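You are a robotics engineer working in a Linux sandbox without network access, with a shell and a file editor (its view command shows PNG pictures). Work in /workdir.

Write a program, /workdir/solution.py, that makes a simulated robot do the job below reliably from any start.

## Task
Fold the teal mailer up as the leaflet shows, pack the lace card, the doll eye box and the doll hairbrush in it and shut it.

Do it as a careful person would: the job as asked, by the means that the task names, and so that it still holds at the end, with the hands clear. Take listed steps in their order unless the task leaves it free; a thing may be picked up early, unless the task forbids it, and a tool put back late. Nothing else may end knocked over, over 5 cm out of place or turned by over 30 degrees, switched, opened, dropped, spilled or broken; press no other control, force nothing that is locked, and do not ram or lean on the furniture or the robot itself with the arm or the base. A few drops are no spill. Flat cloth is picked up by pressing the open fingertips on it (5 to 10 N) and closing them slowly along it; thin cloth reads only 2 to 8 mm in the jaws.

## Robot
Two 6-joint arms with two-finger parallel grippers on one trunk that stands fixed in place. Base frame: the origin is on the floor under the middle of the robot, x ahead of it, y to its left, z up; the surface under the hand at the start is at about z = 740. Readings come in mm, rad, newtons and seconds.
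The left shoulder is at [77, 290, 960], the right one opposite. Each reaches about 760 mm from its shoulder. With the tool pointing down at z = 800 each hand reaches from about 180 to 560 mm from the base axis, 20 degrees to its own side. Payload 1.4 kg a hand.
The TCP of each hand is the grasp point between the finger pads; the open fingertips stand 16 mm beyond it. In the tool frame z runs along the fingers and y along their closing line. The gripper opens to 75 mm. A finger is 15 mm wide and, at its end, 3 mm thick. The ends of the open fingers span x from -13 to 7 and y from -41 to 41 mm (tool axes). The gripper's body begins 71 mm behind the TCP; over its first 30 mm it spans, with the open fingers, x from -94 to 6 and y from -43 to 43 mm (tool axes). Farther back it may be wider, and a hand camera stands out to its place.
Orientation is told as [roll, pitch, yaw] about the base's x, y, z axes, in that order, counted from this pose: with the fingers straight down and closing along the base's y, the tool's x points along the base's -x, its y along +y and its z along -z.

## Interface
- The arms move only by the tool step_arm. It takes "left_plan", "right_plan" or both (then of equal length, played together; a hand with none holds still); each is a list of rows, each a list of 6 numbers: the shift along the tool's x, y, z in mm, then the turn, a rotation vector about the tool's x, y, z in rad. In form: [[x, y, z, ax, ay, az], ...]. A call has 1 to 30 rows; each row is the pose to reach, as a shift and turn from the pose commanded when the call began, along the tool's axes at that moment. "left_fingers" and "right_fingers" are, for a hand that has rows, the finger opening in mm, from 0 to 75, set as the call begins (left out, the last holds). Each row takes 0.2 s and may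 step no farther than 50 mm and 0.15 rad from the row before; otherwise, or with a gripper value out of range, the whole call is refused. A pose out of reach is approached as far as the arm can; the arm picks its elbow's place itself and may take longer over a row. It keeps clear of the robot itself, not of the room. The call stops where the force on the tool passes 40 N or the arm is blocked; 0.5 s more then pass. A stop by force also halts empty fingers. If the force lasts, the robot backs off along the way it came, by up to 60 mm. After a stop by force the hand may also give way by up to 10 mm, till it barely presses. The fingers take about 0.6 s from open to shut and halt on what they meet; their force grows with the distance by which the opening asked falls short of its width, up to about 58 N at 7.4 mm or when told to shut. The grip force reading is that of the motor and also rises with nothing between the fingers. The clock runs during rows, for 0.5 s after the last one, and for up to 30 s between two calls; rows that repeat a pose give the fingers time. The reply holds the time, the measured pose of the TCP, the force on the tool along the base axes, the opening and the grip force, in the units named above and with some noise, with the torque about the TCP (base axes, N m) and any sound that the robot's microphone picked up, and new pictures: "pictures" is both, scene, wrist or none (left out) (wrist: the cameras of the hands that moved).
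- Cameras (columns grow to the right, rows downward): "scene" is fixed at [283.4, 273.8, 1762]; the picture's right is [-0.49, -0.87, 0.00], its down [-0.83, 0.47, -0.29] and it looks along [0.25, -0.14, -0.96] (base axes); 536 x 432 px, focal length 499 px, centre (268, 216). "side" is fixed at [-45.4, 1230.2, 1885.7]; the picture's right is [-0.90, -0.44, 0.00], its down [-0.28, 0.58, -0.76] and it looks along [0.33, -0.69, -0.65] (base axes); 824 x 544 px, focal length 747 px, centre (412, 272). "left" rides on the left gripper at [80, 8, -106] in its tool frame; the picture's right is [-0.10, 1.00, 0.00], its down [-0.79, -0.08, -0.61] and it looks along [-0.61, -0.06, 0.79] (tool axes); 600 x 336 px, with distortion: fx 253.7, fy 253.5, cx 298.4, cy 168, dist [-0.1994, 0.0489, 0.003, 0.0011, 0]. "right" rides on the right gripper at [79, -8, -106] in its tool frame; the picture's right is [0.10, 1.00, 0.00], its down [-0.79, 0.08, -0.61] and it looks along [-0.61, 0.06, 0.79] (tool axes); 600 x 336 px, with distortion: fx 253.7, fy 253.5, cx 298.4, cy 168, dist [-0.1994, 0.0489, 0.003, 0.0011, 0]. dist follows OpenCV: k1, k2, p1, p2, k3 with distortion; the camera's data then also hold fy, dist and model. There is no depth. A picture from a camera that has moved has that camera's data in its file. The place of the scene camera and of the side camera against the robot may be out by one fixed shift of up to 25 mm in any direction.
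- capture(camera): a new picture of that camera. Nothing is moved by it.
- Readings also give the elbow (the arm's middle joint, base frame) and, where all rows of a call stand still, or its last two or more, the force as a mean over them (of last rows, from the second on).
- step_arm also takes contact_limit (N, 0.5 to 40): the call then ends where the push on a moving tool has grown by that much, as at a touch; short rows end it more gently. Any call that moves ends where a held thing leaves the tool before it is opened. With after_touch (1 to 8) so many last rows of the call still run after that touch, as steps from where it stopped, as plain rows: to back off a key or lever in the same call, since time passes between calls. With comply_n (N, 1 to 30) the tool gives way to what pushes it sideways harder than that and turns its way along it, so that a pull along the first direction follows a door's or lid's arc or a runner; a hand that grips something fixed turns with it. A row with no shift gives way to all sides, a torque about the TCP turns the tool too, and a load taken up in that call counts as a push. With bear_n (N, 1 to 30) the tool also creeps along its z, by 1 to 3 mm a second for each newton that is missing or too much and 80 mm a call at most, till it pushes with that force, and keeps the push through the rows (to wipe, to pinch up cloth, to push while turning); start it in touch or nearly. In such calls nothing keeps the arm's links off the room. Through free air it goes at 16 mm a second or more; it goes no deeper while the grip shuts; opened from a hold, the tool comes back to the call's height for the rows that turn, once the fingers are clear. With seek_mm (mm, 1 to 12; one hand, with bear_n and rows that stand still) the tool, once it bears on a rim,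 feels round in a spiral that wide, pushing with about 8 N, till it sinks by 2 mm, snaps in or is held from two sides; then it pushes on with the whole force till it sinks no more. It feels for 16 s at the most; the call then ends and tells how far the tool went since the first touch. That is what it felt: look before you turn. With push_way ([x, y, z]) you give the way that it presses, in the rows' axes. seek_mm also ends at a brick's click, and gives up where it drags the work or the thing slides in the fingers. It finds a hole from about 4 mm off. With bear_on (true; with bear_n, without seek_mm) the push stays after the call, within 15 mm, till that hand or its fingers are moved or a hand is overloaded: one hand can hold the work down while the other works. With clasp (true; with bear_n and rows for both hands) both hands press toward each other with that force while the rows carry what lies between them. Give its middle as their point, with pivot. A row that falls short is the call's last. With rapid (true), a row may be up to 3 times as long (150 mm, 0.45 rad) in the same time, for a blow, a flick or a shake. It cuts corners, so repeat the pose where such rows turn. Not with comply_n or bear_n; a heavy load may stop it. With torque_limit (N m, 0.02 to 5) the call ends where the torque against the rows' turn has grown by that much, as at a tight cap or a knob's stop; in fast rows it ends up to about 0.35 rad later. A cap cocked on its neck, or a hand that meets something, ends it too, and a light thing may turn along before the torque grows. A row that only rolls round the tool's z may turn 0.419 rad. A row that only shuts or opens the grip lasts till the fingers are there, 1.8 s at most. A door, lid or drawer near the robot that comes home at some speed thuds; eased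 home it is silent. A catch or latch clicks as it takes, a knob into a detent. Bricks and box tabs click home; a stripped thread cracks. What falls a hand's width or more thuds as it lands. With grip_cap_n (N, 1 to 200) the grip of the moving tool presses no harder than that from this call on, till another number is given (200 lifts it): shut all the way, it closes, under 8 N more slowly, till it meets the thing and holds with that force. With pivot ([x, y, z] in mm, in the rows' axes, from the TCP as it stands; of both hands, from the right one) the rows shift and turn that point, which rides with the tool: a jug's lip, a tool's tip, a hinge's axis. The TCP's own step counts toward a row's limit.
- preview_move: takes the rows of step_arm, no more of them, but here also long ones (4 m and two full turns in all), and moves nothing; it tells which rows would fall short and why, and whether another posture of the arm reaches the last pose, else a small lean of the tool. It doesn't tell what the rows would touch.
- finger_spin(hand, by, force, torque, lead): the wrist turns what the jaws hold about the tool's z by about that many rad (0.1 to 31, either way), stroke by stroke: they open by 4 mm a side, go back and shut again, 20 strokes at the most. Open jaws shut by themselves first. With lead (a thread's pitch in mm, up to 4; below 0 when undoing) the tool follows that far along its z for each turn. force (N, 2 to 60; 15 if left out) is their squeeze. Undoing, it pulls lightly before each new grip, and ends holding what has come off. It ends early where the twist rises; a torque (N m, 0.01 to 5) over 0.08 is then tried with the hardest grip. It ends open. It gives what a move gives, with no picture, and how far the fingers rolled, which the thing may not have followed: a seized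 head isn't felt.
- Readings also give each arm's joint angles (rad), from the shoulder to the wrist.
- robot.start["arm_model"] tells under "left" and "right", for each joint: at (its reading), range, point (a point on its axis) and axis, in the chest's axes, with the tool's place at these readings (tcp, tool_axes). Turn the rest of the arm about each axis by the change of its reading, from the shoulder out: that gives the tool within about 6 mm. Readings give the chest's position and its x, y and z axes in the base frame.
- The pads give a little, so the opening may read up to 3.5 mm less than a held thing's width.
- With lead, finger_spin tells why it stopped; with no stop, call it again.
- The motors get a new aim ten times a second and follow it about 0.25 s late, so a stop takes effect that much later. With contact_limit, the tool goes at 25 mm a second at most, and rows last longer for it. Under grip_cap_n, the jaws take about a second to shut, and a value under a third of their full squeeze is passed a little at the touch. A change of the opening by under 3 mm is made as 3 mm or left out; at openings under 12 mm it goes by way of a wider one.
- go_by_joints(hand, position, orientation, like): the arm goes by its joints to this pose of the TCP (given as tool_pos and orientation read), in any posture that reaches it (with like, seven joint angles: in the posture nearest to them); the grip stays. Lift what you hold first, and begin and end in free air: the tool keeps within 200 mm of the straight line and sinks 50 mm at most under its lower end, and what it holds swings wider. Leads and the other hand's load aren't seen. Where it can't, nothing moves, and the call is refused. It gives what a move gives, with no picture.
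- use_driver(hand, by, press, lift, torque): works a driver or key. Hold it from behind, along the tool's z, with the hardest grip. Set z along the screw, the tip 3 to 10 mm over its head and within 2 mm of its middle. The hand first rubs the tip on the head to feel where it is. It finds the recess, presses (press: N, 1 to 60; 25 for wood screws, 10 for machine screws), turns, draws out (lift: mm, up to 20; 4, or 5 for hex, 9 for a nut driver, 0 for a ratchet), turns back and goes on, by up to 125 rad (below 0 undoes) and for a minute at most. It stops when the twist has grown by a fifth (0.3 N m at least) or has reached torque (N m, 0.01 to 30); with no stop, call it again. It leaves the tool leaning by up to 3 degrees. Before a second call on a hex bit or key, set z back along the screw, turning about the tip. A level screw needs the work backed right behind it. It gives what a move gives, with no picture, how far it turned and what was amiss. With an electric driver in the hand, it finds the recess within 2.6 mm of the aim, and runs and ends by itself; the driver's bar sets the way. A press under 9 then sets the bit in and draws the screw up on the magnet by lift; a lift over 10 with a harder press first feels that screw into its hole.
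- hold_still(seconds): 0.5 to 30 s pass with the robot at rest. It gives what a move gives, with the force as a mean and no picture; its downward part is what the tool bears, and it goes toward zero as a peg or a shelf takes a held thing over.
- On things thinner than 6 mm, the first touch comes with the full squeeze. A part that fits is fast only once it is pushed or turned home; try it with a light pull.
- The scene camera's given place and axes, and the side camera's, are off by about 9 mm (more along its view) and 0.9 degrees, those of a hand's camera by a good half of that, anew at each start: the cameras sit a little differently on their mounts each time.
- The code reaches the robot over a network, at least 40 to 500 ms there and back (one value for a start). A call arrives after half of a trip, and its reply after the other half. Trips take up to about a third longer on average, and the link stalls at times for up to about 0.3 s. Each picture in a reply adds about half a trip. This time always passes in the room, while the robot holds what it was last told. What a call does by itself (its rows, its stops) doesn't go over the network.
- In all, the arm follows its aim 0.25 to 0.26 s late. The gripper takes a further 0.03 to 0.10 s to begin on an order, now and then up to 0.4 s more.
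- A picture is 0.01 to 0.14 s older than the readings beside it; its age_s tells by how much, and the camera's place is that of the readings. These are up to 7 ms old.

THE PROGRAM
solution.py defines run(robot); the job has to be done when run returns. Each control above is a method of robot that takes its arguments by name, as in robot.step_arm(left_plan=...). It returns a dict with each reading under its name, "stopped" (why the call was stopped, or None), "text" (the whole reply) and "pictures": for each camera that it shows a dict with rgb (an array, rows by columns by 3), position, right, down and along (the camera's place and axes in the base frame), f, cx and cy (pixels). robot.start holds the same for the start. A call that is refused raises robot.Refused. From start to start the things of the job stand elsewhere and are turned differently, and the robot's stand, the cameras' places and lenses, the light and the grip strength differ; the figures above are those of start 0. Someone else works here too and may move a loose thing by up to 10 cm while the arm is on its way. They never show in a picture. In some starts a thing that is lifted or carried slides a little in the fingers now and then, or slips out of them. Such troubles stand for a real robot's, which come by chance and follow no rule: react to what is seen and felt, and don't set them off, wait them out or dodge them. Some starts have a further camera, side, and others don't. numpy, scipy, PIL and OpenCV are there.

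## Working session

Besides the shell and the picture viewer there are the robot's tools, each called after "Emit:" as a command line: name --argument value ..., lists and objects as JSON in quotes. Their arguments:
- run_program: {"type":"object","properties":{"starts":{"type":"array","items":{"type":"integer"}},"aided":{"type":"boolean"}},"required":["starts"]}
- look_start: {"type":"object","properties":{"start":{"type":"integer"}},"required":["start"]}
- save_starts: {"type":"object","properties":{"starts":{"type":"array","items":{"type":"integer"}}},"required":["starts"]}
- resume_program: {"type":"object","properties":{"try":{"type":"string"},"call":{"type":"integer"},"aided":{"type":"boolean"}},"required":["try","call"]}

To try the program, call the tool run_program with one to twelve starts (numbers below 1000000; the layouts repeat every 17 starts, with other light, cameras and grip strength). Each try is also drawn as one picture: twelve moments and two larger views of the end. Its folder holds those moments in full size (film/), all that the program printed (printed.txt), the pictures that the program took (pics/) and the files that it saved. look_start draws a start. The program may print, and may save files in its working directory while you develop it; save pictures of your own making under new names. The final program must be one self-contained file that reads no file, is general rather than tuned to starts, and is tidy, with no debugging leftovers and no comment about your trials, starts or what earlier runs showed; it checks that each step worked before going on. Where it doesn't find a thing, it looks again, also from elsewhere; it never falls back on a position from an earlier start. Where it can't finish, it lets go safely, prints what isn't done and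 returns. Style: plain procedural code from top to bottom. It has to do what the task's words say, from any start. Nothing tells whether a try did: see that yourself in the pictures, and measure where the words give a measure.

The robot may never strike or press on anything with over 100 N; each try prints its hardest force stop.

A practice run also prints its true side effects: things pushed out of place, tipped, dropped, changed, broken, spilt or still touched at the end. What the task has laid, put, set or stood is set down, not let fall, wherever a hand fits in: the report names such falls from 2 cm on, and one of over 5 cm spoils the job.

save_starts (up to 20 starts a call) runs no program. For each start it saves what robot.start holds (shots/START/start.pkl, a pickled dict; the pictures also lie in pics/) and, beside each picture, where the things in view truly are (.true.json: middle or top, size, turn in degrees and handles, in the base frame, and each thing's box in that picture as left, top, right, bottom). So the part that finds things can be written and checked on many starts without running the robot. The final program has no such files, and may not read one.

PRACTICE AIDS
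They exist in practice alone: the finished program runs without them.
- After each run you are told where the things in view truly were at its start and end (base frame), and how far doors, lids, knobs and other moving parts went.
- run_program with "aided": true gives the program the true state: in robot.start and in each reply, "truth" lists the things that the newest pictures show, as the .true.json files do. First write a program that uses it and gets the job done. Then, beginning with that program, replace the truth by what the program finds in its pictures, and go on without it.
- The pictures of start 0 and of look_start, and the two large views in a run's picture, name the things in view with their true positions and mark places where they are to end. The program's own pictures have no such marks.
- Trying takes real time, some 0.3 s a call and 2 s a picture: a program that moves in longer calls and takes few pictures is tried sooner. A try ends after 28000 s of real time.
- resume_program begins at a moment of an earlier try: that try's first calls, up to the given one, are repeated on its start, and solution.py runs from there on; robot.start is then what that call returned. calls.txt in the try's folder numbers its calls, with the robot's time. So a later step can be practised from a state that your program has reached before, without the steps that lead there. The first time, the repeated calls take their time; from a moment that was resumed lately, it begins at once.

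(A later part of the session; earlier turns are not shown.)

```bash
cd /workdir && cat src/f_look.py src/g_fold.py src/h_walls.py
```

```text
# ---------------------------------------------------------------- looking

# Where the right hand looks down on the table from: x, y, its camera's bearing and its lean away from that.
LOOKOUTS = [(410, -10, 90, -5), (420, -170, 90, -5), (400, -340, -90, -5), (330, -120, 180, 0), (450, -150, 200, 15)]


def high_pose(x, y, camera, lean, height):
    toward = turn([0, 0, np.radians(camera)])[:, 0]
    return tip_at(attitude(leaning(-toward, lean), toward), (x, y, TABLE + height))


def has_room(hand, pose):
    q = posture(hand, pose)
    return q is not None and surroundings(hand)(q, 0) > 28


def views_from(hand, lookouts):
    views = []
    for pose in [high_pose(*lookout, 210) for lookout in lookouts]:
        if has_room(hand, pose):
            travel(hand, pose, 0)
            call("hold_still", seconds=0.5)
            views.append(take_view(hand))
    return views


def stand_by(*hands):
    """Takes hands to where they are out of the way and their cameras see the mailer."""
    for hand in hands:
        s = SIDES[hand]
        points = np.linspace(S.mailer.place[:2] + (-40, 160 * s), (300, 260 * s), 4)
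        poses = [high_pose(*point, camera * s, 10, 230) for point in points for camera in (70, 95)]
        travel(hand, next((pose for pose in poses if has_room(hand, pose)), PARKED[hand]), 0)


def look(changed=(), hands=HANDS):
    """Reads the mailer's place and folds, of which some may have changed; searches for it if need be. Gives the views."""
    for _ in range(2):
        stand_by(*hands)
        call("hold_still", seconds=0.5)
        views, known = [take_view(name) for name in (*hands, "scene")], S.mailer
        results = [(read_mailer(views, changed), S.mailer)]
        for view in views[::-1]:
            if results[-1][0] > 0.8:
                break
            S.mailer = refolded({}, known)
            S.mailer.place = search_mailer(view, known.place[2] + np.radians(np.arange(-45, 46, 3)))[0]
            results.append((read_mailer(views, changed), S.mailer))
        share, S.mailer = max(results, key=lambda result: result[0])
        if share > 0.7:
            return views
        changed = FOLDS
    raise Trouble("the mailer could not be made out")


def make_sure(hand):
    """Checks from close by that the mailer is still where it was last seen."""
    view = take_view(hand)
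    found, expected = rim_counts([view], [view.camera], S.mailer, PANELS, 6)
    if found.sum() < 0.45 * expected.sum() - 10:
        raise Trouble("the mailer is not where it was")


def find_things(names, views=()):
    """Finds things in these views, or else from one lookout after the other."""
    missing, lookouts = list(names), list(LOOKOUTS)
    while missing:
        for name in list(missing):
            fits = [locate_thing(view, name, vec(S.station[0] + 30, -160), 310) for view in views]
            fit, place = max(fits, key=lambda result: result[0], default=(0, None))
            if fit > SURE:
                S.things[name] = place
                missing.remove(name)
        if missing and not lookouts:
            raise Trouble(f"the {missing[0]} was not found")
        if missing:
            views = views_from("right", [lookouts.pop(0)])


def withdraw(hand):
    """Stops a hand pressing; it lets go of the card, or puts a thing back where it took it, and rises."""
    arm, width = S.arms[hand], S.reply[hand + "_grip_width"]
    arm.goal, arm.push, arm.extra, arm.contact = true_pose(hand), np.zeros(3), np.zeros(3), TIP
    if len(arm.load) and width > 5:
        return put_on_table(*S.taken)
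    arm.load = np.zeros((0, 3))
    if fingertip(hand)[2] < TABLE + 215:
        inward = unit((arm.points[0] - fingertip(hand)) * (1, 1, 0)) * (arm.q[ELBOW] < 0.9)
        send({hand: [arm.q] * 4}, {hand: min(width + 20 * (width > arm.opening + 1), 75)}, grip_cap_n=200)
        follow(hand, [raised(arm.goal, 25 * UP - 25 * arm.goal[:3, 2] + 15 * inward)], step=10)


def back_off(trouble):
    print("Backing off:", trouble)
    for hand in HANDS:
        for _ in range(2):
            try:
                withdraw(hand)
                break
            except Trouble as more:
                print("Backing off:", more)


# ---------------------------------------------------------------- working on the mailer

def spot(u, v, z):
    """A point given in the mailer's frame."""
    return apply(on_table(*S.mailer.place), [u, v, z])


def way(u, v, z=0.0):
    """A direction given in the mailer's frame."""
    return on_table(*S.mailer.place)[:3, :3] @ vec(u, v, z)


def bearing(degrees):
    """A level direction, counted from the mailer's u toward its v."""
    return way(np.cos(np.radians(degrees)), np.sin(np.radians(degrees)))


def aimed(heading, lean, camera):
    """The tool's axes for fingers that lean toward one bearing with the camera toward another."""
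    return attitude(leaning(bearing(heading), lean), bearing(camera))


def slanted(along, across, camera):
    """The tool's axes for fingers that lean by so many degrees toward the mailer's u and v."""
    return attitude(way(*np.tan(np.radians([along, across])), -1), bearing(camera))


def resting(R, point, opening=0.0):
    """The pose in which the middle of the fingertips is over a point and their lowest corner as high as it."""
    corners = vec([(x, y, 0) for x in (-6.8, 6.7) for y in (-opening / 2 - 3.3, opening / 2 + 3.3)]) @ R.T
    return tip_at(R, point - UP * corners[:, 2].min())


def press_down(hand, R, point, opening=0.0, force=12.0):
    """Sets the fingertips on a point and leaves them pressing there."""
    pose = resting(R, point, opening)
    travel(hand, raised(pose, 28 * UP), opening)
    make_sure(hand)
    follow(hand, [raised(pose, 6 * UP)], step=8)
    follow(hand, [pose, pose], step=2, push=[0 * UP, -force * UP])


def lift_off(hand, height=28):
    pose = tip_at(S.arms[hand].goal[:3, :3], fingertip(hand))
    follow(hand, [pose, raised(pose, height * UP)], step=12)


def drag_path(hand, goal):
    """Poses in which a hand's fingertips slide the blank to a place by its own outer wall, or None where it has no room.

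    They go a little beyond the place, as they slip on the card.
    """
    s, room = SIDES[hand], surroundings(hand)
    points = vec([apply(on_table(*place), (0, 145 * s, CARD)) for place in np.linspace(S.mailer.place, goal, 8)])
    shift = points[-1] - points[0]
    points += np.outer(np.linspace(0, 1, 8), unit(shift)) * min(0.45 * np.linalg.norm(shift), 10)
    for camera in (90 * s, -90 * s, 130, -130, 180):
        path = [resting(aimed(0, 0, camera), point) for point in points]
        postures = [posture(hand, pose) for pose in (raised(path[0], 8 * UP), raised(path[0], 30 * UP), raised(path[-1], 30 * UP))]
        if all(q is not None for q in postures) and room(postures[0], 0) > 4:
            if min(box_gaps(PLATFORM, *arm_balls(hand, q, 0))[:-3].min() for q in postures) > 45:
                return path
    return None


def drag(goal, force=6.0):
    """Slides the blank toward a place under the fingertips of both hands; with one hand alone, it is not turned."""
    paths = {hand: drag_path(hand, goal) for hand in HANDS}
    if None in paths.values():
        goal = vec(*goal[:2], S.mailer.place[2])
        paths = {hand: drag_path(hand, goal) for hand in HANDS}
    paths, aims = {hand: path for hand, path in paths.items() if path}, {}
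    if not paths:
        raise Trouble("neither hand gets at the blank")
    for hand, path in paths.items():
        press_down(hand, path[0][:3, :3], apply(path[0], TIP), force=force)
    step = max(np.linalg.norm(path[1] - path[0]) for path in paths.values())
    for hand, path in paths.items():
        rows = [pose for A, B in zip(path, path[1:]) for pose in between(A, B, np.linalg.norm(B - A) / np.ceil(step / 7) + 1e-3)]
        pushes = [force * (0.45 * unit(path[-1][:3, 3] - path[0][:3, 3]) - UP)] * (len(rows) + 5)
        aims[hand] = aims_along(hand, rows[:1] * 2 + rows + rows[-1:] * 3, pushes)
    send(aims)
    S.mailer.place = S.mailer.place + 0.8 * (goal - S.mailer.place)
    for hand in paths:
        lift_off(hand)


def panel_at(name, angle):
    """A panel's pose with its own fold at another angle."""
    return panel_poses(refolded({name: angle}))[name]


def sweep(hand, name, point, attitudes, angles, pushes, most):
    """Leads the fingertips round a crease with a point of its panel; forces are along the flat blank's axes."""
    poses = [panel_at(name, angle) for angle in angles]
    guide(hand, [tip_at(attitudes(angle), apply(M, point)) for angle, M in zip(angles, poses)], [M[:3, :3] for M in poses], pushes, most)
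    S.mailer.angles[name] = angles[-1]


def rub_up(hand, name, point, attitudes, end):
    """Raises a flap by friction: shut fingers, set down beside a point of its edge, bear on it and carry it round its crease."""
    panel, start = PANELS[name], S.mailer.angles[name]
    outward = np.cross(UP, panel.axis)
    angles = np.linspace(start, end, 2 + int((end - start) / 7))
    poses = [panel_at(name, angle) for angle in angles]
    edge, out = apply(poses[0], (*point, 0)), way(*outward)

    def at(place, angle=start):
        return resting(attitudes(angle), place + 3.3 * out - (edge[2] - TABLE) * UP)

    travel(hand, at(edge + 11 * out + 28 * UP), 0)
    follow(hand, [at(edge + 10 * out + 7 * UP)], step=10)
    firm = np.interp(angles, (0, 60, 90), (8, 8, 8) if start < 4 else (5.5, 2, 1))
    follow(hand, [at(edge + 7 * out), at(edge), at(edge)], step=2, push=[-UP, -1.5 * UP, -firm[0] * out - 1.5 * UP])
    guide(hand, [at(apply(M, (*point, 0)), angle) for angle, M in zip(angles[1:], poses[1:])], [M[:3, :3] for M in poses[1:]],
          [1.5 * UP - f * outward for f in firm[1:]], abs(panel.axis) + 2.5 * UP)
    S.mailer.angles[name] = end


def bear(hand, *forces):
    """Presses with one force after the other, from wherever the fingertips have got to."""
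    for force in forces:
        follow(hand, [tip_at(S.arms[hand].goal[:3, :3], fingertip(hand))], step=8, push=force)


def turned(pose, point, rotation):
    """A pose turned about a point by a rotation vector."""
    R = turn(rotation)
    return frame(R, point - R @ point) @ pose


def pinch_poses(name, point, R, span, angles):
    """Poses of a hand with one fingertip beside a flap's edge and the other on its crease, as it tilts about that."""
    axis = way(*PANELS[name].axis)
    out = np.cross(UP, axis)
    middle = spot(*point, 0) - out * (span / 2 - 1.5)
    start = turned(resting(R, middle, span + 5), middle + out * span / 2, -axis * CARD / span)
    return [turned(start, middle - out * (span / 2 + 3) + CARD * UP, axis * np.radians(angle)) for angle in angles]


def pinch_up(hand, name, point, R, end, span):
    """Raises a flat flap: pinches it between its edge and its crease and tilts the hand."""
    poses = pinch_poses(name, point, R, span, np.r_[0, 0.3, np.linspace(6, end, 8), 0.62 * end])
    travel(hand, raised(poses[0], 28 * UP), span + 5)
    make_sure(hand)
    follow(hand, [raised(poses[0], 6 * UP)], step=8)
    settle(hand)
    follow(hand, poses[:2], step=2, push=[0 * UP, -15 * UP])
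    follow(hand, poses[1:2], push=-15 * UP, fingers=0, rest=8, grip_cap_n=9)
    follow(hand, poses[2:-1], step=14, push=-13 * UP)
    held = S.reply[hand + "_grip_width"] > span - 14
    follow(hand, poses[-1:], step=14, push=-8 * UP)
    follow(hand, poses[-1:], push=-8 * UP, fingers=75, rest=1, grip_cap_n=200)
    follow(hand, [poses[-1], raised(poses[-1], -30 * poses[-1][:3, 2])], step=12)
    S.mailer.angles[name] = (0.57 * end - 7) * held


# ---------------------------------------------------------------- the front and back walls

def slide_blank(goal, within):
    """Slides the mailer, with its side walls still down, till it is within so many mm of a place."""
    for _ in range(7):
        miss = S.mailer.place - goal
        if np.hypot(*miss[:2]) < within and abs(miss[2]) < within / 200:
            return
        clear_way(goal)
        drag(goal)
        look()
    raise Trouble("the blank would not slide to its place")


def flat_place():
    return vec(min(379, S.station[0] - 57), 113, 0)


WALLS_PLACE = vec(389, 116, 0)
# The flaps that are creased first, so that a finger gets under them: hand, point of the edge, lean, camera, tilt, span.
CREASES = {"right inner": ("right", (0, -248.2), 20, 180, 48, 70), "front": ("left", (-133.8, 50), 0, 90, 42, 70),
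           "left inner": ("left", (0, 248.2), 0, 180, 55, 70), "left wing": ("left", (205, 149.9), 35, 180, 60, 64)}


def crease(name):
    hand, point, lean, camera, tilt, span = CREASES[name]
    slide_blank(flat_place(), 9)
    pinch_up(hand, name, point, aimed(0, lean, camera), tilt, span)


def lift_back_wall():
    R = aimed(-75, 60, 180)
    travel("left", tip_at(R, spot(178, 165, 30)), 0)
    follow("left", [tip_at(R, spot(178, 160, 6))], step=8)
    follow("left", [tip_at(R, spot(180, 125, 5)), tip_at(R, spot(182, 98, 5))], step=6, push=way(0, -1))
    angles = (2, 4, 7, 10, 14, 18, 23, 28, 34, 40, 47, 54, 61, 68, 75, 82, 89, 96, 103)
    sweep("left", "back", (182, 96, 5), lambda a: R, angles, [(0, -1, np.interp(a, (0, 20, 100), (1.5, 2.5, 1.5))) for a in angles], (2, 2, 4))
    follow("left", [tip_at(R, apply(panel_at("back", a), (182, 98, 5))) for a in range(96, 30, -8)], step=12)
    S.mailer.angles["back"] = 45


def bend_back_wall():
    def attitude_at(angle):
        return aimed(-72, np.interp(angle, (30, 45, 90, 110, 130, 150), (68, 72, 76, 76, 68, 56)), 180)

    def pose_at(angle, point):
        return tip_at(attitude_at(angle), apply(panel_at("back", angle), point))

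    point = (146, 72, -6)
    follow("left", [pose_at(30, (165, 95, -5)), pose_at(32, point)], step=8)
    angles = range(40, 113, 8)
    sweep("left", "back", point, attitude_at, angles, [(0, 0, min((a - 40) / 20, 1.6)) for a in angles], (1, 2, 4))
    sweep("left", "back", point, attitude_at, [114], (-2.5, 0, 1.8), (0.5, 1, 4))
    held = S.arms["right"].goal
    follow("right", [held, raised(held, way(-10, -25, 12)), raised(held, way(-30, -200, 30))], step=25)
    stand_by("right")
    sweep("left", "back", point, attitude_at, [122, 129, 135, 140, 144],
          [(-2.5, 0, 2), (-2.5, 0, 2.5), (-2.5, 0, 3), (-3, 0, 5), (-4, 0, 7)], (0.5, 1, 2))
    for f in (11, 13, 15): bear("left", way(-0.05 * f, 0, -f))
    S.arms["left"].extra = np.zeros(3)
    sweep("left", "back", point, attitude_at, [138, 128, 116, 104, 92], [(-2.5, 0, 3), (-2, 0, 1.3), (-1.5, 0, 1), (-1, 0, 0.5), (0, 0, 0)], (0.5, 0.5, 0.5))
    follow("left", [pose_at(65, point), raised(pose_at(65, point), way(10, 100, 0))], step=15)
    S.mailer.angles["back"] = 80


def fold_back_wall():
    slide_blank(flat_place(), 9)
    press_down("right", aimed(30, 37, 275), spot(-20, 57, CARD), force=13)
    lift_back_wall()
    bend_back_wall()


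def fold_front_wall():
    def attitude_at(angle):
        return slanted(np.interp(angle, (45, 90, 148), (0, 20, 36)), -np.interp(angle, (45, 90, 148), (18, 30, 40)), 270)

    slide_blank(WALLS_PLACE, 7)
    press_down("right", aimed(70, 28, 272), spot(33, 42, CARD), force=13)
    rub_up("left", "front", (-133.8, 60), attitude_at, 88)
    S.arms["left"].extra = np.zeros(3)
    point = (-119, 60, -4)
    sweep("left", "front", point, attitude_at, [95, 105, 115, 125, 132, 138, 143, 148, 150], np.outer([2.5] * 4 + [3.5, 5, 8, 11, 14], UP), (1, 1, 2))
    follow("left", [tip_at(attitude_at(a), apply(panel_at("front", a), point)) for a in range(135, 64, -10)], step=10)
    follow("left", [tip_at(attitude_at(65), spot(-100, 65, 95))], step=15)
    S.mailer.angles["front"] = 80
    lift_off("right")
```

```bash
cd /workdir && cat src/i_sides.py src/j_things.py
```

```text
# ---------------------------------------------------------------- the ears and the side walls

def rolled(side, outer, bend):
    """The pose of an inner wall with the outer wall at one angle and the two creases above it bent by another in all."""
    top = np.interp(bend, (20, 40, 125, 180), (0, 8, 11, 90))
    angles = {f"{side} outer": outer, f"{side} top": top, f"{side} inner": bend - top}
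    return panel_poses(refolded(angles))[f"{side} inner"], angles


def side_pose(side, outer, bend, lean, opening, reach, u=-12, pitch=27):
    """The pose of a hand whose inner fingertip bears on an inner wall, reach mm from its end."""
    s, M = SIDES[side], rolled(side, outer, bend)[0]
    R = turn(way(0, -np.radians(pitch * np.interp(outer, (20, 90), (0.1, 1))))) @ aimed(-90 * s, lean, 180)
    if outer + bend < 66:
        point = apply(M, (u, 248.2 * s, 0)) + reach * leaning(bearing(-90 * s), 24) + way(0, 2.5 * s, -2)
    else:
        point = apply(M, (u, (248.2 - reach) * s, np.interp(bend, (90, 150), (-3.5, 0))))
    return tip_at(R, point + R[:, 1] * np.sign(R[:, 1] @ way(0, s, -1)) * opening / 2)


def raising_steps(side):
    """(outer, bend, lean, opening, reach) on the way from under an inner wall to astride the upright side."""
    rest = S.mailer.angles[f"{side} inner"]
    reach = np.clip((70 * np.sin(np.radians(rest)) - 7) / np.cos(np.radians(24)), 10, 20)
    rows = [(0, rest, 34, 0), (3, rest + 4, 34, 0), (8, rest + 8, 34, 0), (14, rest + 12, 34, 0), (21, rest + 15, 34, 0), (30, 40, 34, 0),
            (38, 43, 34, 0), (46, 45, 34, 0), (54, 46, 34, 0), (62, 47, 34, 0), (70, 48, 33, 0), (77, 49, 30, 0), (84, 50, 26, 0), (90, 53, 22, 0),
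            (90, 62, 14, 0), (90, 72, 7, 0), (90, 74, 7, 18), (90, 75, 7, 36), (90, 76, 7, 54), (90, 77, 7, 70)]
    return [(*row, reach) for row in rows] + [(90, 88, 6, 70, 16), (90, 99, 5, 68, 14), (90, 110, 4, 63, 12)]


def ear_pull(hand, opening, height, v=95):
    return resting(slanted(0, -12 * SIDES[hand], 90 * SIDES[hand]), spot(0, v * SIDES[hand], height), opening)


def hold_floor(hand):
    """Presses the floor down, out of the way of the other hand at work on its own side."""
    if hand == "left":
        press_down(hand, aimed(-40, 17, 171), spot(-19, 27, CARD))
    else:
        press_down(hand, aimed(45, 20, 194), spot(-8, -29, CARD))


# How the hand slants (see slanted) while it sweeps an ear: with the ear open, half way and far in.
EAR_SLANTS = {"left front ear": vec([(24, -39, 92), (27, -44, 135), (-2, -29, 99)]),
              "left back ear": vec([(1, -51, 156), (27, -39, 226), (30, -41, 258)]),
              "right front ear": vec([(26, 32, -89), (26, 46, -140), (-12, 37, -96)]),
              "right back ear": vec([(5, 53, -157), (23, 39, -226), (29, 43, -249)])}


def fold_ear(side, wall):
    s, name = SIDES[side], f"{side} {wall} ear"
    point = (73.5 if wall == "back" else -73.5, s * 136.5, -4)

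    def attitude_at(angle):
        return slanted(*[np.interp(angle, (10, 85, 165), column) for column in EAR_SLANTS[name].T])

    def pose_at(angle):
        return tip_at(attitude_at(angle), apply(panel_at(name, angle), point) + UP * np.interp(angle, (-45, -10), (8, 0)))

    slide_blank(WALLS_PLACE, 10)
    hold_floor(other(side))
    travel(side, raised(pose_at(-38), way(0, 22 * s, 24)), 0)
    follow(side, [pose_at(-38), pose_at(-22)], step=8)
    angles = (-8, 4, 16, 30, 48, 68, 90, 110, 128, 144, 156, 165)
    sweep(side, name, point, attitude_at, angles, [(0, 0, np.interp(a, (0, 100, 165), (0.6, 1, 2.4))) for a in angles], (1, 1, 2.5))
    follow(side, [pose_at(a) for a in (150, 130, 110, 90, 70)], step=12)
    S.mailer.angles[name] = 88
    lift_off(other(side))


def lead_side(side, steps, push, most):
    for outer, bend, lean, opening, reach in steps:
        guide(side, [side_pose(side, outer, bend, lean, opening, reach)], rolled(side, outer, bend)[0][:3, :3], push, most, fingers=opening)
        S.mailer.angles.update(rolled(side, outer, bend)[1])


def raise_side(side):
    steps = raising_steps(side)
    first = side_pose(side, *steps[0])
    start = tip_at(first[:3, :3], spot(-12, (187 + 70.2 * np.cos(np.radians(steps[0][1]))) * SIDES[side], 5))
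    travel(side, raised(start, 28 * UP), 0)
    follow(side, [start, first], step=6)
    lead_side(side, steps[1:], (0, 0, 1.7), (1, 3, 3))


def raise_side_again(side):
    """Takes a side that has sprung back between the fingers and stands it up."""
    outer = S.mailer.angles[f"{side} outer"]
    first = side_pose(side, outer, 108, 92 - outer, 68, 24)
    travel(side, raised(first, -40 * first[:3, 2] + 10 * UP), 68)
    follow(side, [first], step=6)
    steps = [(angle, 108, 92 - angle, 48, 24) for angle in np.linspace(outer, 91, 7)]
    lead_side(side, steps + [(91, 114, 2, 49, 21), (90, 120, 3, 52, 16)], (0, 0, 0.3), (1, 3, 1))


def pull_walls_up(hand):
    """Presses on the top edges of both ears of the hand's own side and draws them together, which stands their walls up."""
    travel(hand, ear_pull(hand, 75, 100), 75)
    follow(hand, [ear_pull(hand, 75, 79)], step=8)
    follow(hand, [ear_pull(hand, 75, 73)] * 2, step=3, push=[0 * UP, -3 * UP])
    for t in np.r_[np.linspace(0.1, 1, 10), 1]:
        guide(hand, [ear_pull(hand, 75 - 40 * t, 73 - 10 * t, 95)], np.eye(3), -(4 + 12 * t) * UP, (3, 3, 0), fingers=75 - 40 * t)
    S.mailer.angles.update(front=86, back=86)


def release_ears(hand):
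    """Swings the ears under the fingertips back in before it leaves them."""
    for v in (95, 91, 87, 84, 84):
        guide(hand, [ear_pull(hand, 35, 62, v)], np.eye(3), way(0, -1.5 * SIDES[hand], -8), (3, 3, 0))
    lift_off(hand, 40)


PALM = vec(8, 0, -68)


def astride(side, v, z):
    return tip_at(slanted(33, 0, 180), spot(14, v * SIDES[side], z))


def latch_side(side):
    """Presses a side's top down with the palm while the fingers close gently on its two walls, till the tabs click."""
    def press(force, **options):
        follow(side, [astride(side, 94.5, max(fingertip(side)[2] - TABLE, 11))], push=-force * UP, **{"rest": 3, **options})

    arm, S.clicks = S.arms[side], 0
    for step in ((90, 122, 3, 55, 13, -4, 29), (90, 130, 2, 51, 12, 4, 31), (90, 140, 1, 45, 12, 12, 33)):
        guide(side, [side_pose(side, *step)], rolled(side, *step[:2])[0][:3, :3], (0, 0, 1.5), (2, 3, 4), fingers=step[3])
    guide(side, [astride(side, 79, 30), astride(side, 81, 25)], np.eye(3), -UP, (2, 2, 3))
    follow(side, [astride(side, 94, 20)], step=3, fingers=15, rest=6, push=-2 * UP)
    if S.reply[side + "_grip_width"] > 21:
        raise Trouble(f"the {side} inner wall is jammed")
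    arm.contact = PALM
    for light in (9, 15, 5):
        press(light, fingers=15, grip_cap_n=200)
        for squeeze in (3, 7, 13):
            if S.reply[side + "_grip_width"] > 10.3:
                press(light, fingers=0, grip_cap_n=squeeze, rest=8)
        for force in (16, 19, 22, 24, 26):
            if S.clicks < 2:
                press(force, grip_cap_n=3)
        if S.clicks >= 2:
            break
    press(22, fingers=15, grip_cap_n=200)
    press(25)
    follow(side, [astride(side, 94.5, 14)])
    arm.contact = TIP
    follow(side, [astride(side, 94.5, 16)], fingers=26)
    follow(side, [astride(side, 94.5, 16), raised(astride(side, 94.5, 92), way(-36, 0))], step=12)
    S.mailer.angles.update(side_angles(side, *((90, 180) if S.clicks else (51, 115))))


def fold_side(side):
    slide_blank(WALLS_PLACE, 11)
    hold_floor(other(side))
    if S.mailer.angles[f"{side} inner"] < 60:
        raise_side(side)
    else:
        raise_side_again(side)
    if side == "left":
        lift_off("right")
        pull_walls_up("right")
        latch_side(side)
        release_ears("right")
    else:
        latch_side(side)
        lift_off("left", 90)


# ---------------------------------------------------------------- moving the things

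# Where each thing can be gripped: how far along it, the fingers' turn against it (degrees), its width there, and the cost.
GRIPS = {"lace card": [(0, 0, 44, 0)], "doll eye box": [(0, 0, 40, 0), (0, 90, 52, 2)], "doll hairbrush": [(-12, 0, 13, 0), (-28, 0, 13, 2)]}
PACKING_PLACE = vec(385, 72, 0)
SLOTS = {"lace card": (5, 44), "doll eye box": (0, -45), "doll hairbrush": (4, -1)}


def make_grasps(name):
    """Ways to grip a thing, the best first, with the hand's pose in the thing's frame. Those of cost 0 fit in the mailer."""
    grasps = []
    for (along, twist, width, cost), flip, skew, pitch, roll in product(
            GRIPS[name], (0, 180), (0, 15, -15, 30, -30, 42, -42, 54, -54), (29, 22, 36, 40, 44, 10, 0, -12), (0, 9, -9, 17, -17)):
        span = width / np.cos(np.radians(skew)) + 22 * np.tan(np.radians(abs(skew)))
        if span > 67 or span * np.sin(np.radians(abs(roll))) > 11 or (abs(skew) > 15 and along == -12):
            continue
        ahead = turn([0, 0, np.radians(twist + flip + skew)])[:, 0]
        R, opening = turn(np.radians(roll) * ahead) @ attitude(leaning(ahead, pitch), -ahead), min(span + 26, 75)
        grasps.append(SimpleNamespace(
            hold=resting(R, vec(along, 0, 1.5) + pitch / 9 * ahead, opening), opening=opening, width=width, span=span, pitch=pitch,
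            turn=twist + flip + skew, cost=cost + abs(skew) / 10 + abs(roll) / 5 + max(abs(pitch - 29) - 7, 0) / 7))
    return sorted(grasps, key=lambda grasp: (grasp.cost, abs(grasp.pitch - 29)))


def above(pose, height=45):
    """A pose over another; far out, it is drawn a little toward the arm's base."""
    inward = (S.arms["right"].points[0] - pose[:3, 3]) * (1, 1, 0)
    return raised(pose, height * (UP + np.interp(np.linalg.norm(inward), (380, 480), (0, 0.25)) * unit(inward)))


def is_free(pose, opening, room, elbow=38):
    """Whether the right hand has room in a pose and over it, with its elbow bent by so many degrees or more."""
    wrist = apply(pose, [-44, 0, -166]) - S.arms["right"].points[0]
    q = posture("right", pose) if np.hypot(*wrist[:2]) < 590 else None
    if q is None or room(q, opening) < 4:
        return False
    high, miss = motor_angles("right", above(pose), q)
    return miss < 1 and room(high, 75) > 4 and min(q[ELBOW], high[ELBOW]) > np.radians(elbow)


def choose_grasp(name, place):
    room, grasps = surroundings("right", name), make_grasps(name)
    for elbow in (32, 24):
        for grasp in grasps:
            if is_free(on_table(*place) @ grasp.hold, grasp.opening, room, elbow):
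                return grasp
    raise Trouble(f"there is no way to grip the {name}")


def spare_room(middles, goal):
    """How far balls on the table are from the mailer, on its way to a goal, and from where its right flap is taken up."""
    stops = [SimpleNamespace(place=place, angles=S.mailer.angles) for place in np.linspace(S.mailer.place, goal, 5)]
    gaps = [panel_gaps(vec(list(panel_poses(stop).values())), middles - 6 * UP, THING_BALL).min(0) for stop in stops]
    if S.mailer.angles["right outer"] < 45:
        gaps.append(box_gaps((vec(-68, -300, 0), vec(62, -240, 20), 0), apply(inverse(on_table(*goal)), middles), THING_BALL))
    return np.min(gaps, 0)


def choose_spot(name, grasp, goal):
    """A place on the table where a thing is out of the way and easy to grip again."""
    base, ranked, room = S.arms["right"].points[0], [], surroundings("right", name)
    others = np.vstack([thing_balls(n, place) for n, place in S.things.items() if n != name] + [1e4 * UP])
    for x in np.arange(S.station[0] - 195, 641, 12):
        rows = vec(list(product([x], np.arange(S.station[1] - 200, -20, 12), np.radians([0, 17, -17, 35, -35, 60, -60, 90, -90]))))
        places = np.c_[rows[:, :2], np.arctan2(rows[:, 1] - base[1], x - base[0]) + rows[:, 2] - np.radians(grasp.turn)]
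        middles, reach = np.vstack([thing_balls(name, place) for place in places]), np.hypot(x - base[0], rows[:, 1] - base[1])
        gaps = [cdist(middles, others).min(1) - 30, middles[:, 0] - S.station[0] + 228, spare_room(middles, goal) - 5]
        gaps = np.min(gaps + [box_gaps(box, middles, THING_BALL) for box in S.obstacles], 0).reshape(len(rows), -1).min(1)
        merits = np.minimum(gaps, 18) + np.minimum(gaps, 70) / 10 - abs(reach - 430) / 30 - 4 * abs(rows[:, 2]) - 9 * (rows[:, 1] < S.station[1])
        ranked += [(merit, place) for merit, place, gap in zip(merits, places, gaps) if gap > 7]
    ranked, distinct = [place for _, place in sorted(ranked, key=lambda row: -row[0])], np.zeros((0, 3))
    for place in ranked:
        if not (abs(distinct - place) < (20, 20, 0.35)).all(1).any():
            distinct = np.vstack([distinct, place])
    for places, laters in ((distinct, [later for later in make_grasps(name) if later.cost == 0]), (ranked, [grasp])):
        for place in places:
            if is_free(on_table(*place) @ grasp.hold, grasp.span + 14, room):
                if any(is_free(on_table(*place) @ later.hold, later.opening + 6, room) for later in laters):
                    return place
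    raise Trouble(f"there is no room to put the {name} aside")


def approach(name):
    """Brings the open right hand over a thing, looking until that stays where it is. Gives the grasp."""
    grasp = None
    for _ in range(5):
        if name not in S.things:
            find_things([name])
        planned = S.things[name]
        grasp = choose_grasp(name, planned)
        travel("right", above(on_table(*planned) @ grasp.hold), 75)
        view = take_view("right")
        fit, place = locate_thing(view, name, planned, 25)
        if fit < SURE:
            fit, place = locate_thing(view, name, planned, 120)
        if fit < SURE:
            del S.things[name]
            continue
        if name != "doll hairbrush":
            place[2] = planned[2] + wrap(place[2] - planned[2], np.pi)
        S.things[name] = place
        near = np.hypot(*(place - planned)[:2]) < 14 and abs(wrap(place[2] - planned[2])) < 0.25
        if near and is_free(on_table(*place) @ grasp.hold, grasp.opening, surroundings("right", name), 22):
            return grasp
    raise Trouble(f"the {name} was not found again from close by")


def pick_up(name, grasp):
    pose, arm = on_table(*S.things[name]) @ grasp.hold, S.arms["right"]
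    follow("right", [above(pose, 22)], step=10, fingers=grasp.opening)
    settle("right", 1.5)
    follow("right", [above(pose, 10), pose], step=5, push=[0 * UP, -1.5 * UP])
    if fingertip("right")[2] > apply(pose, TIP)[2] + 6:
        raise Trouble(f"the fingers came down on the {name}")
    follow("right", [pose], fingers=0, push=-1.5 * UP, rest=8, grip_cap_n=14)
    if not grasp.width - 7 < S.reply["right_grip_width"] < grasp.span + 7:
        raise Trouble(f"the fingers did not close on the {name}")
    S.taken = (name, S.things[name], pose)
    arm.load = apply(inverse(pose), thing_balls(name, S.things.pop(name)))
    follow("right", [pose, above(pose, 12), above(pose)], step=9)


def put_down(pose, top):
    """Lowers what the right hand holds from a pose on top to one below, lets go of it and rises again."""
    width, rise = S.reply["right_grip_width"], unit(top[:3, 3] - pose[:3, 3])
    follow("right", [raised(pose, 14 * rise)], step=12)
    settle("right", 1.5)
    follow("right", [pose], step=4, push=-UP)
    S.arms["right"].load = np.zeros((0, 3))
    follow("right", [pose], fingers=width + 13, rest=3, grip_cap_n=200)
    follow("right", [raised(pose, 22 * rise), top], step=10)


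def put_on_table(name, place, pose):
    travel("right", above(pose))
    put_down(pose, above(pose))
    S.things[name] = place


def put_aside(name, grasp, goal):
    place = choose_spot(name, grasp, goal)
    pick_up(name, grasp)
    put_on_table(name, place, on_table(*place) @ grasp.hold)


def put_in(name, grasp):
    """Sets a thing in its slot, with the hand leaning clear of the lid and of the nearer side wall."""
    travel("left", PARKED["left"])
    pick_up(name, grasp)
    u, v = SLOTS[name]
    tilt = np.radians([v / 11, grasp.pitch - 29, 0])
    slot = frame(turn(tilt), (u, v, CARD + abs(tilt[:2]) @ SIZES[name][::-1] / 2))
    pose = on_table(*S.mailer.place) @ slot @ on_table(0, 0, -np.radians(grasp.turn), 0) @ grasp.hold
    travel("right", raised(pose, 98 * UP))
    make_sure("right")
    put_down(pose, raised(pose, 98 * UP))


def clear_way(goal):
    """Puts aside the things that lie where the blank is to be slid and worked on."""
    for _ in range(9):
        in_way = [name for name, place in S.things.items() if spare_room(thing_balls(name, place), goal).min() < 9]
        if not in_way:
            return
        name = min(in_way, key=lambda n: S.things[n][0])
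        try:
            put_aside(name, approach(name), goal)
        except Trouble as trouble:
            back_off(trouble)
        find_things(LOOKS, look())
    raise Trouble("the things could not be put aside")


def is_packed(name, views):
    """Whether the pictures show something other than teal card in a thing's slot."""
    points = vec([spot(*(SLOTS[name] + vec(u, v)), CARD + 10) for u in range(-20, 21, 10) for v in (-6, 0, 6)])
    covered = [False]
    for view in views:
        pixels = project(view.picture, view.camera, points)
        clear = (ray_hits(panel_poses(S.mailer), view.camera[:3, 3], points).min(1) > 1) & (sample(view.free, pixels) > 0.9)
        covered += list(sample(view.tint, pixels)[clear] < 0.22)
    return np.mean(covered) > 0.45


def pack(name):
    for _ in range(8):
        try:
            slide_box(PACKING_PLACE)
            grasp = approach(name)
            if grasp.cost == 0:
                put_in(name, grasp)
            else:
                put_aside(name, grasp, S.mailer.place)
        except Trouble as trouble:
            back_off(trouble)
        views = look()
        if name not in S.things and is_packed(name, views):
            return S.packed.append(name)
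        find_things([name], views)
    raise Trouble(f"the {name} is not packed")
```

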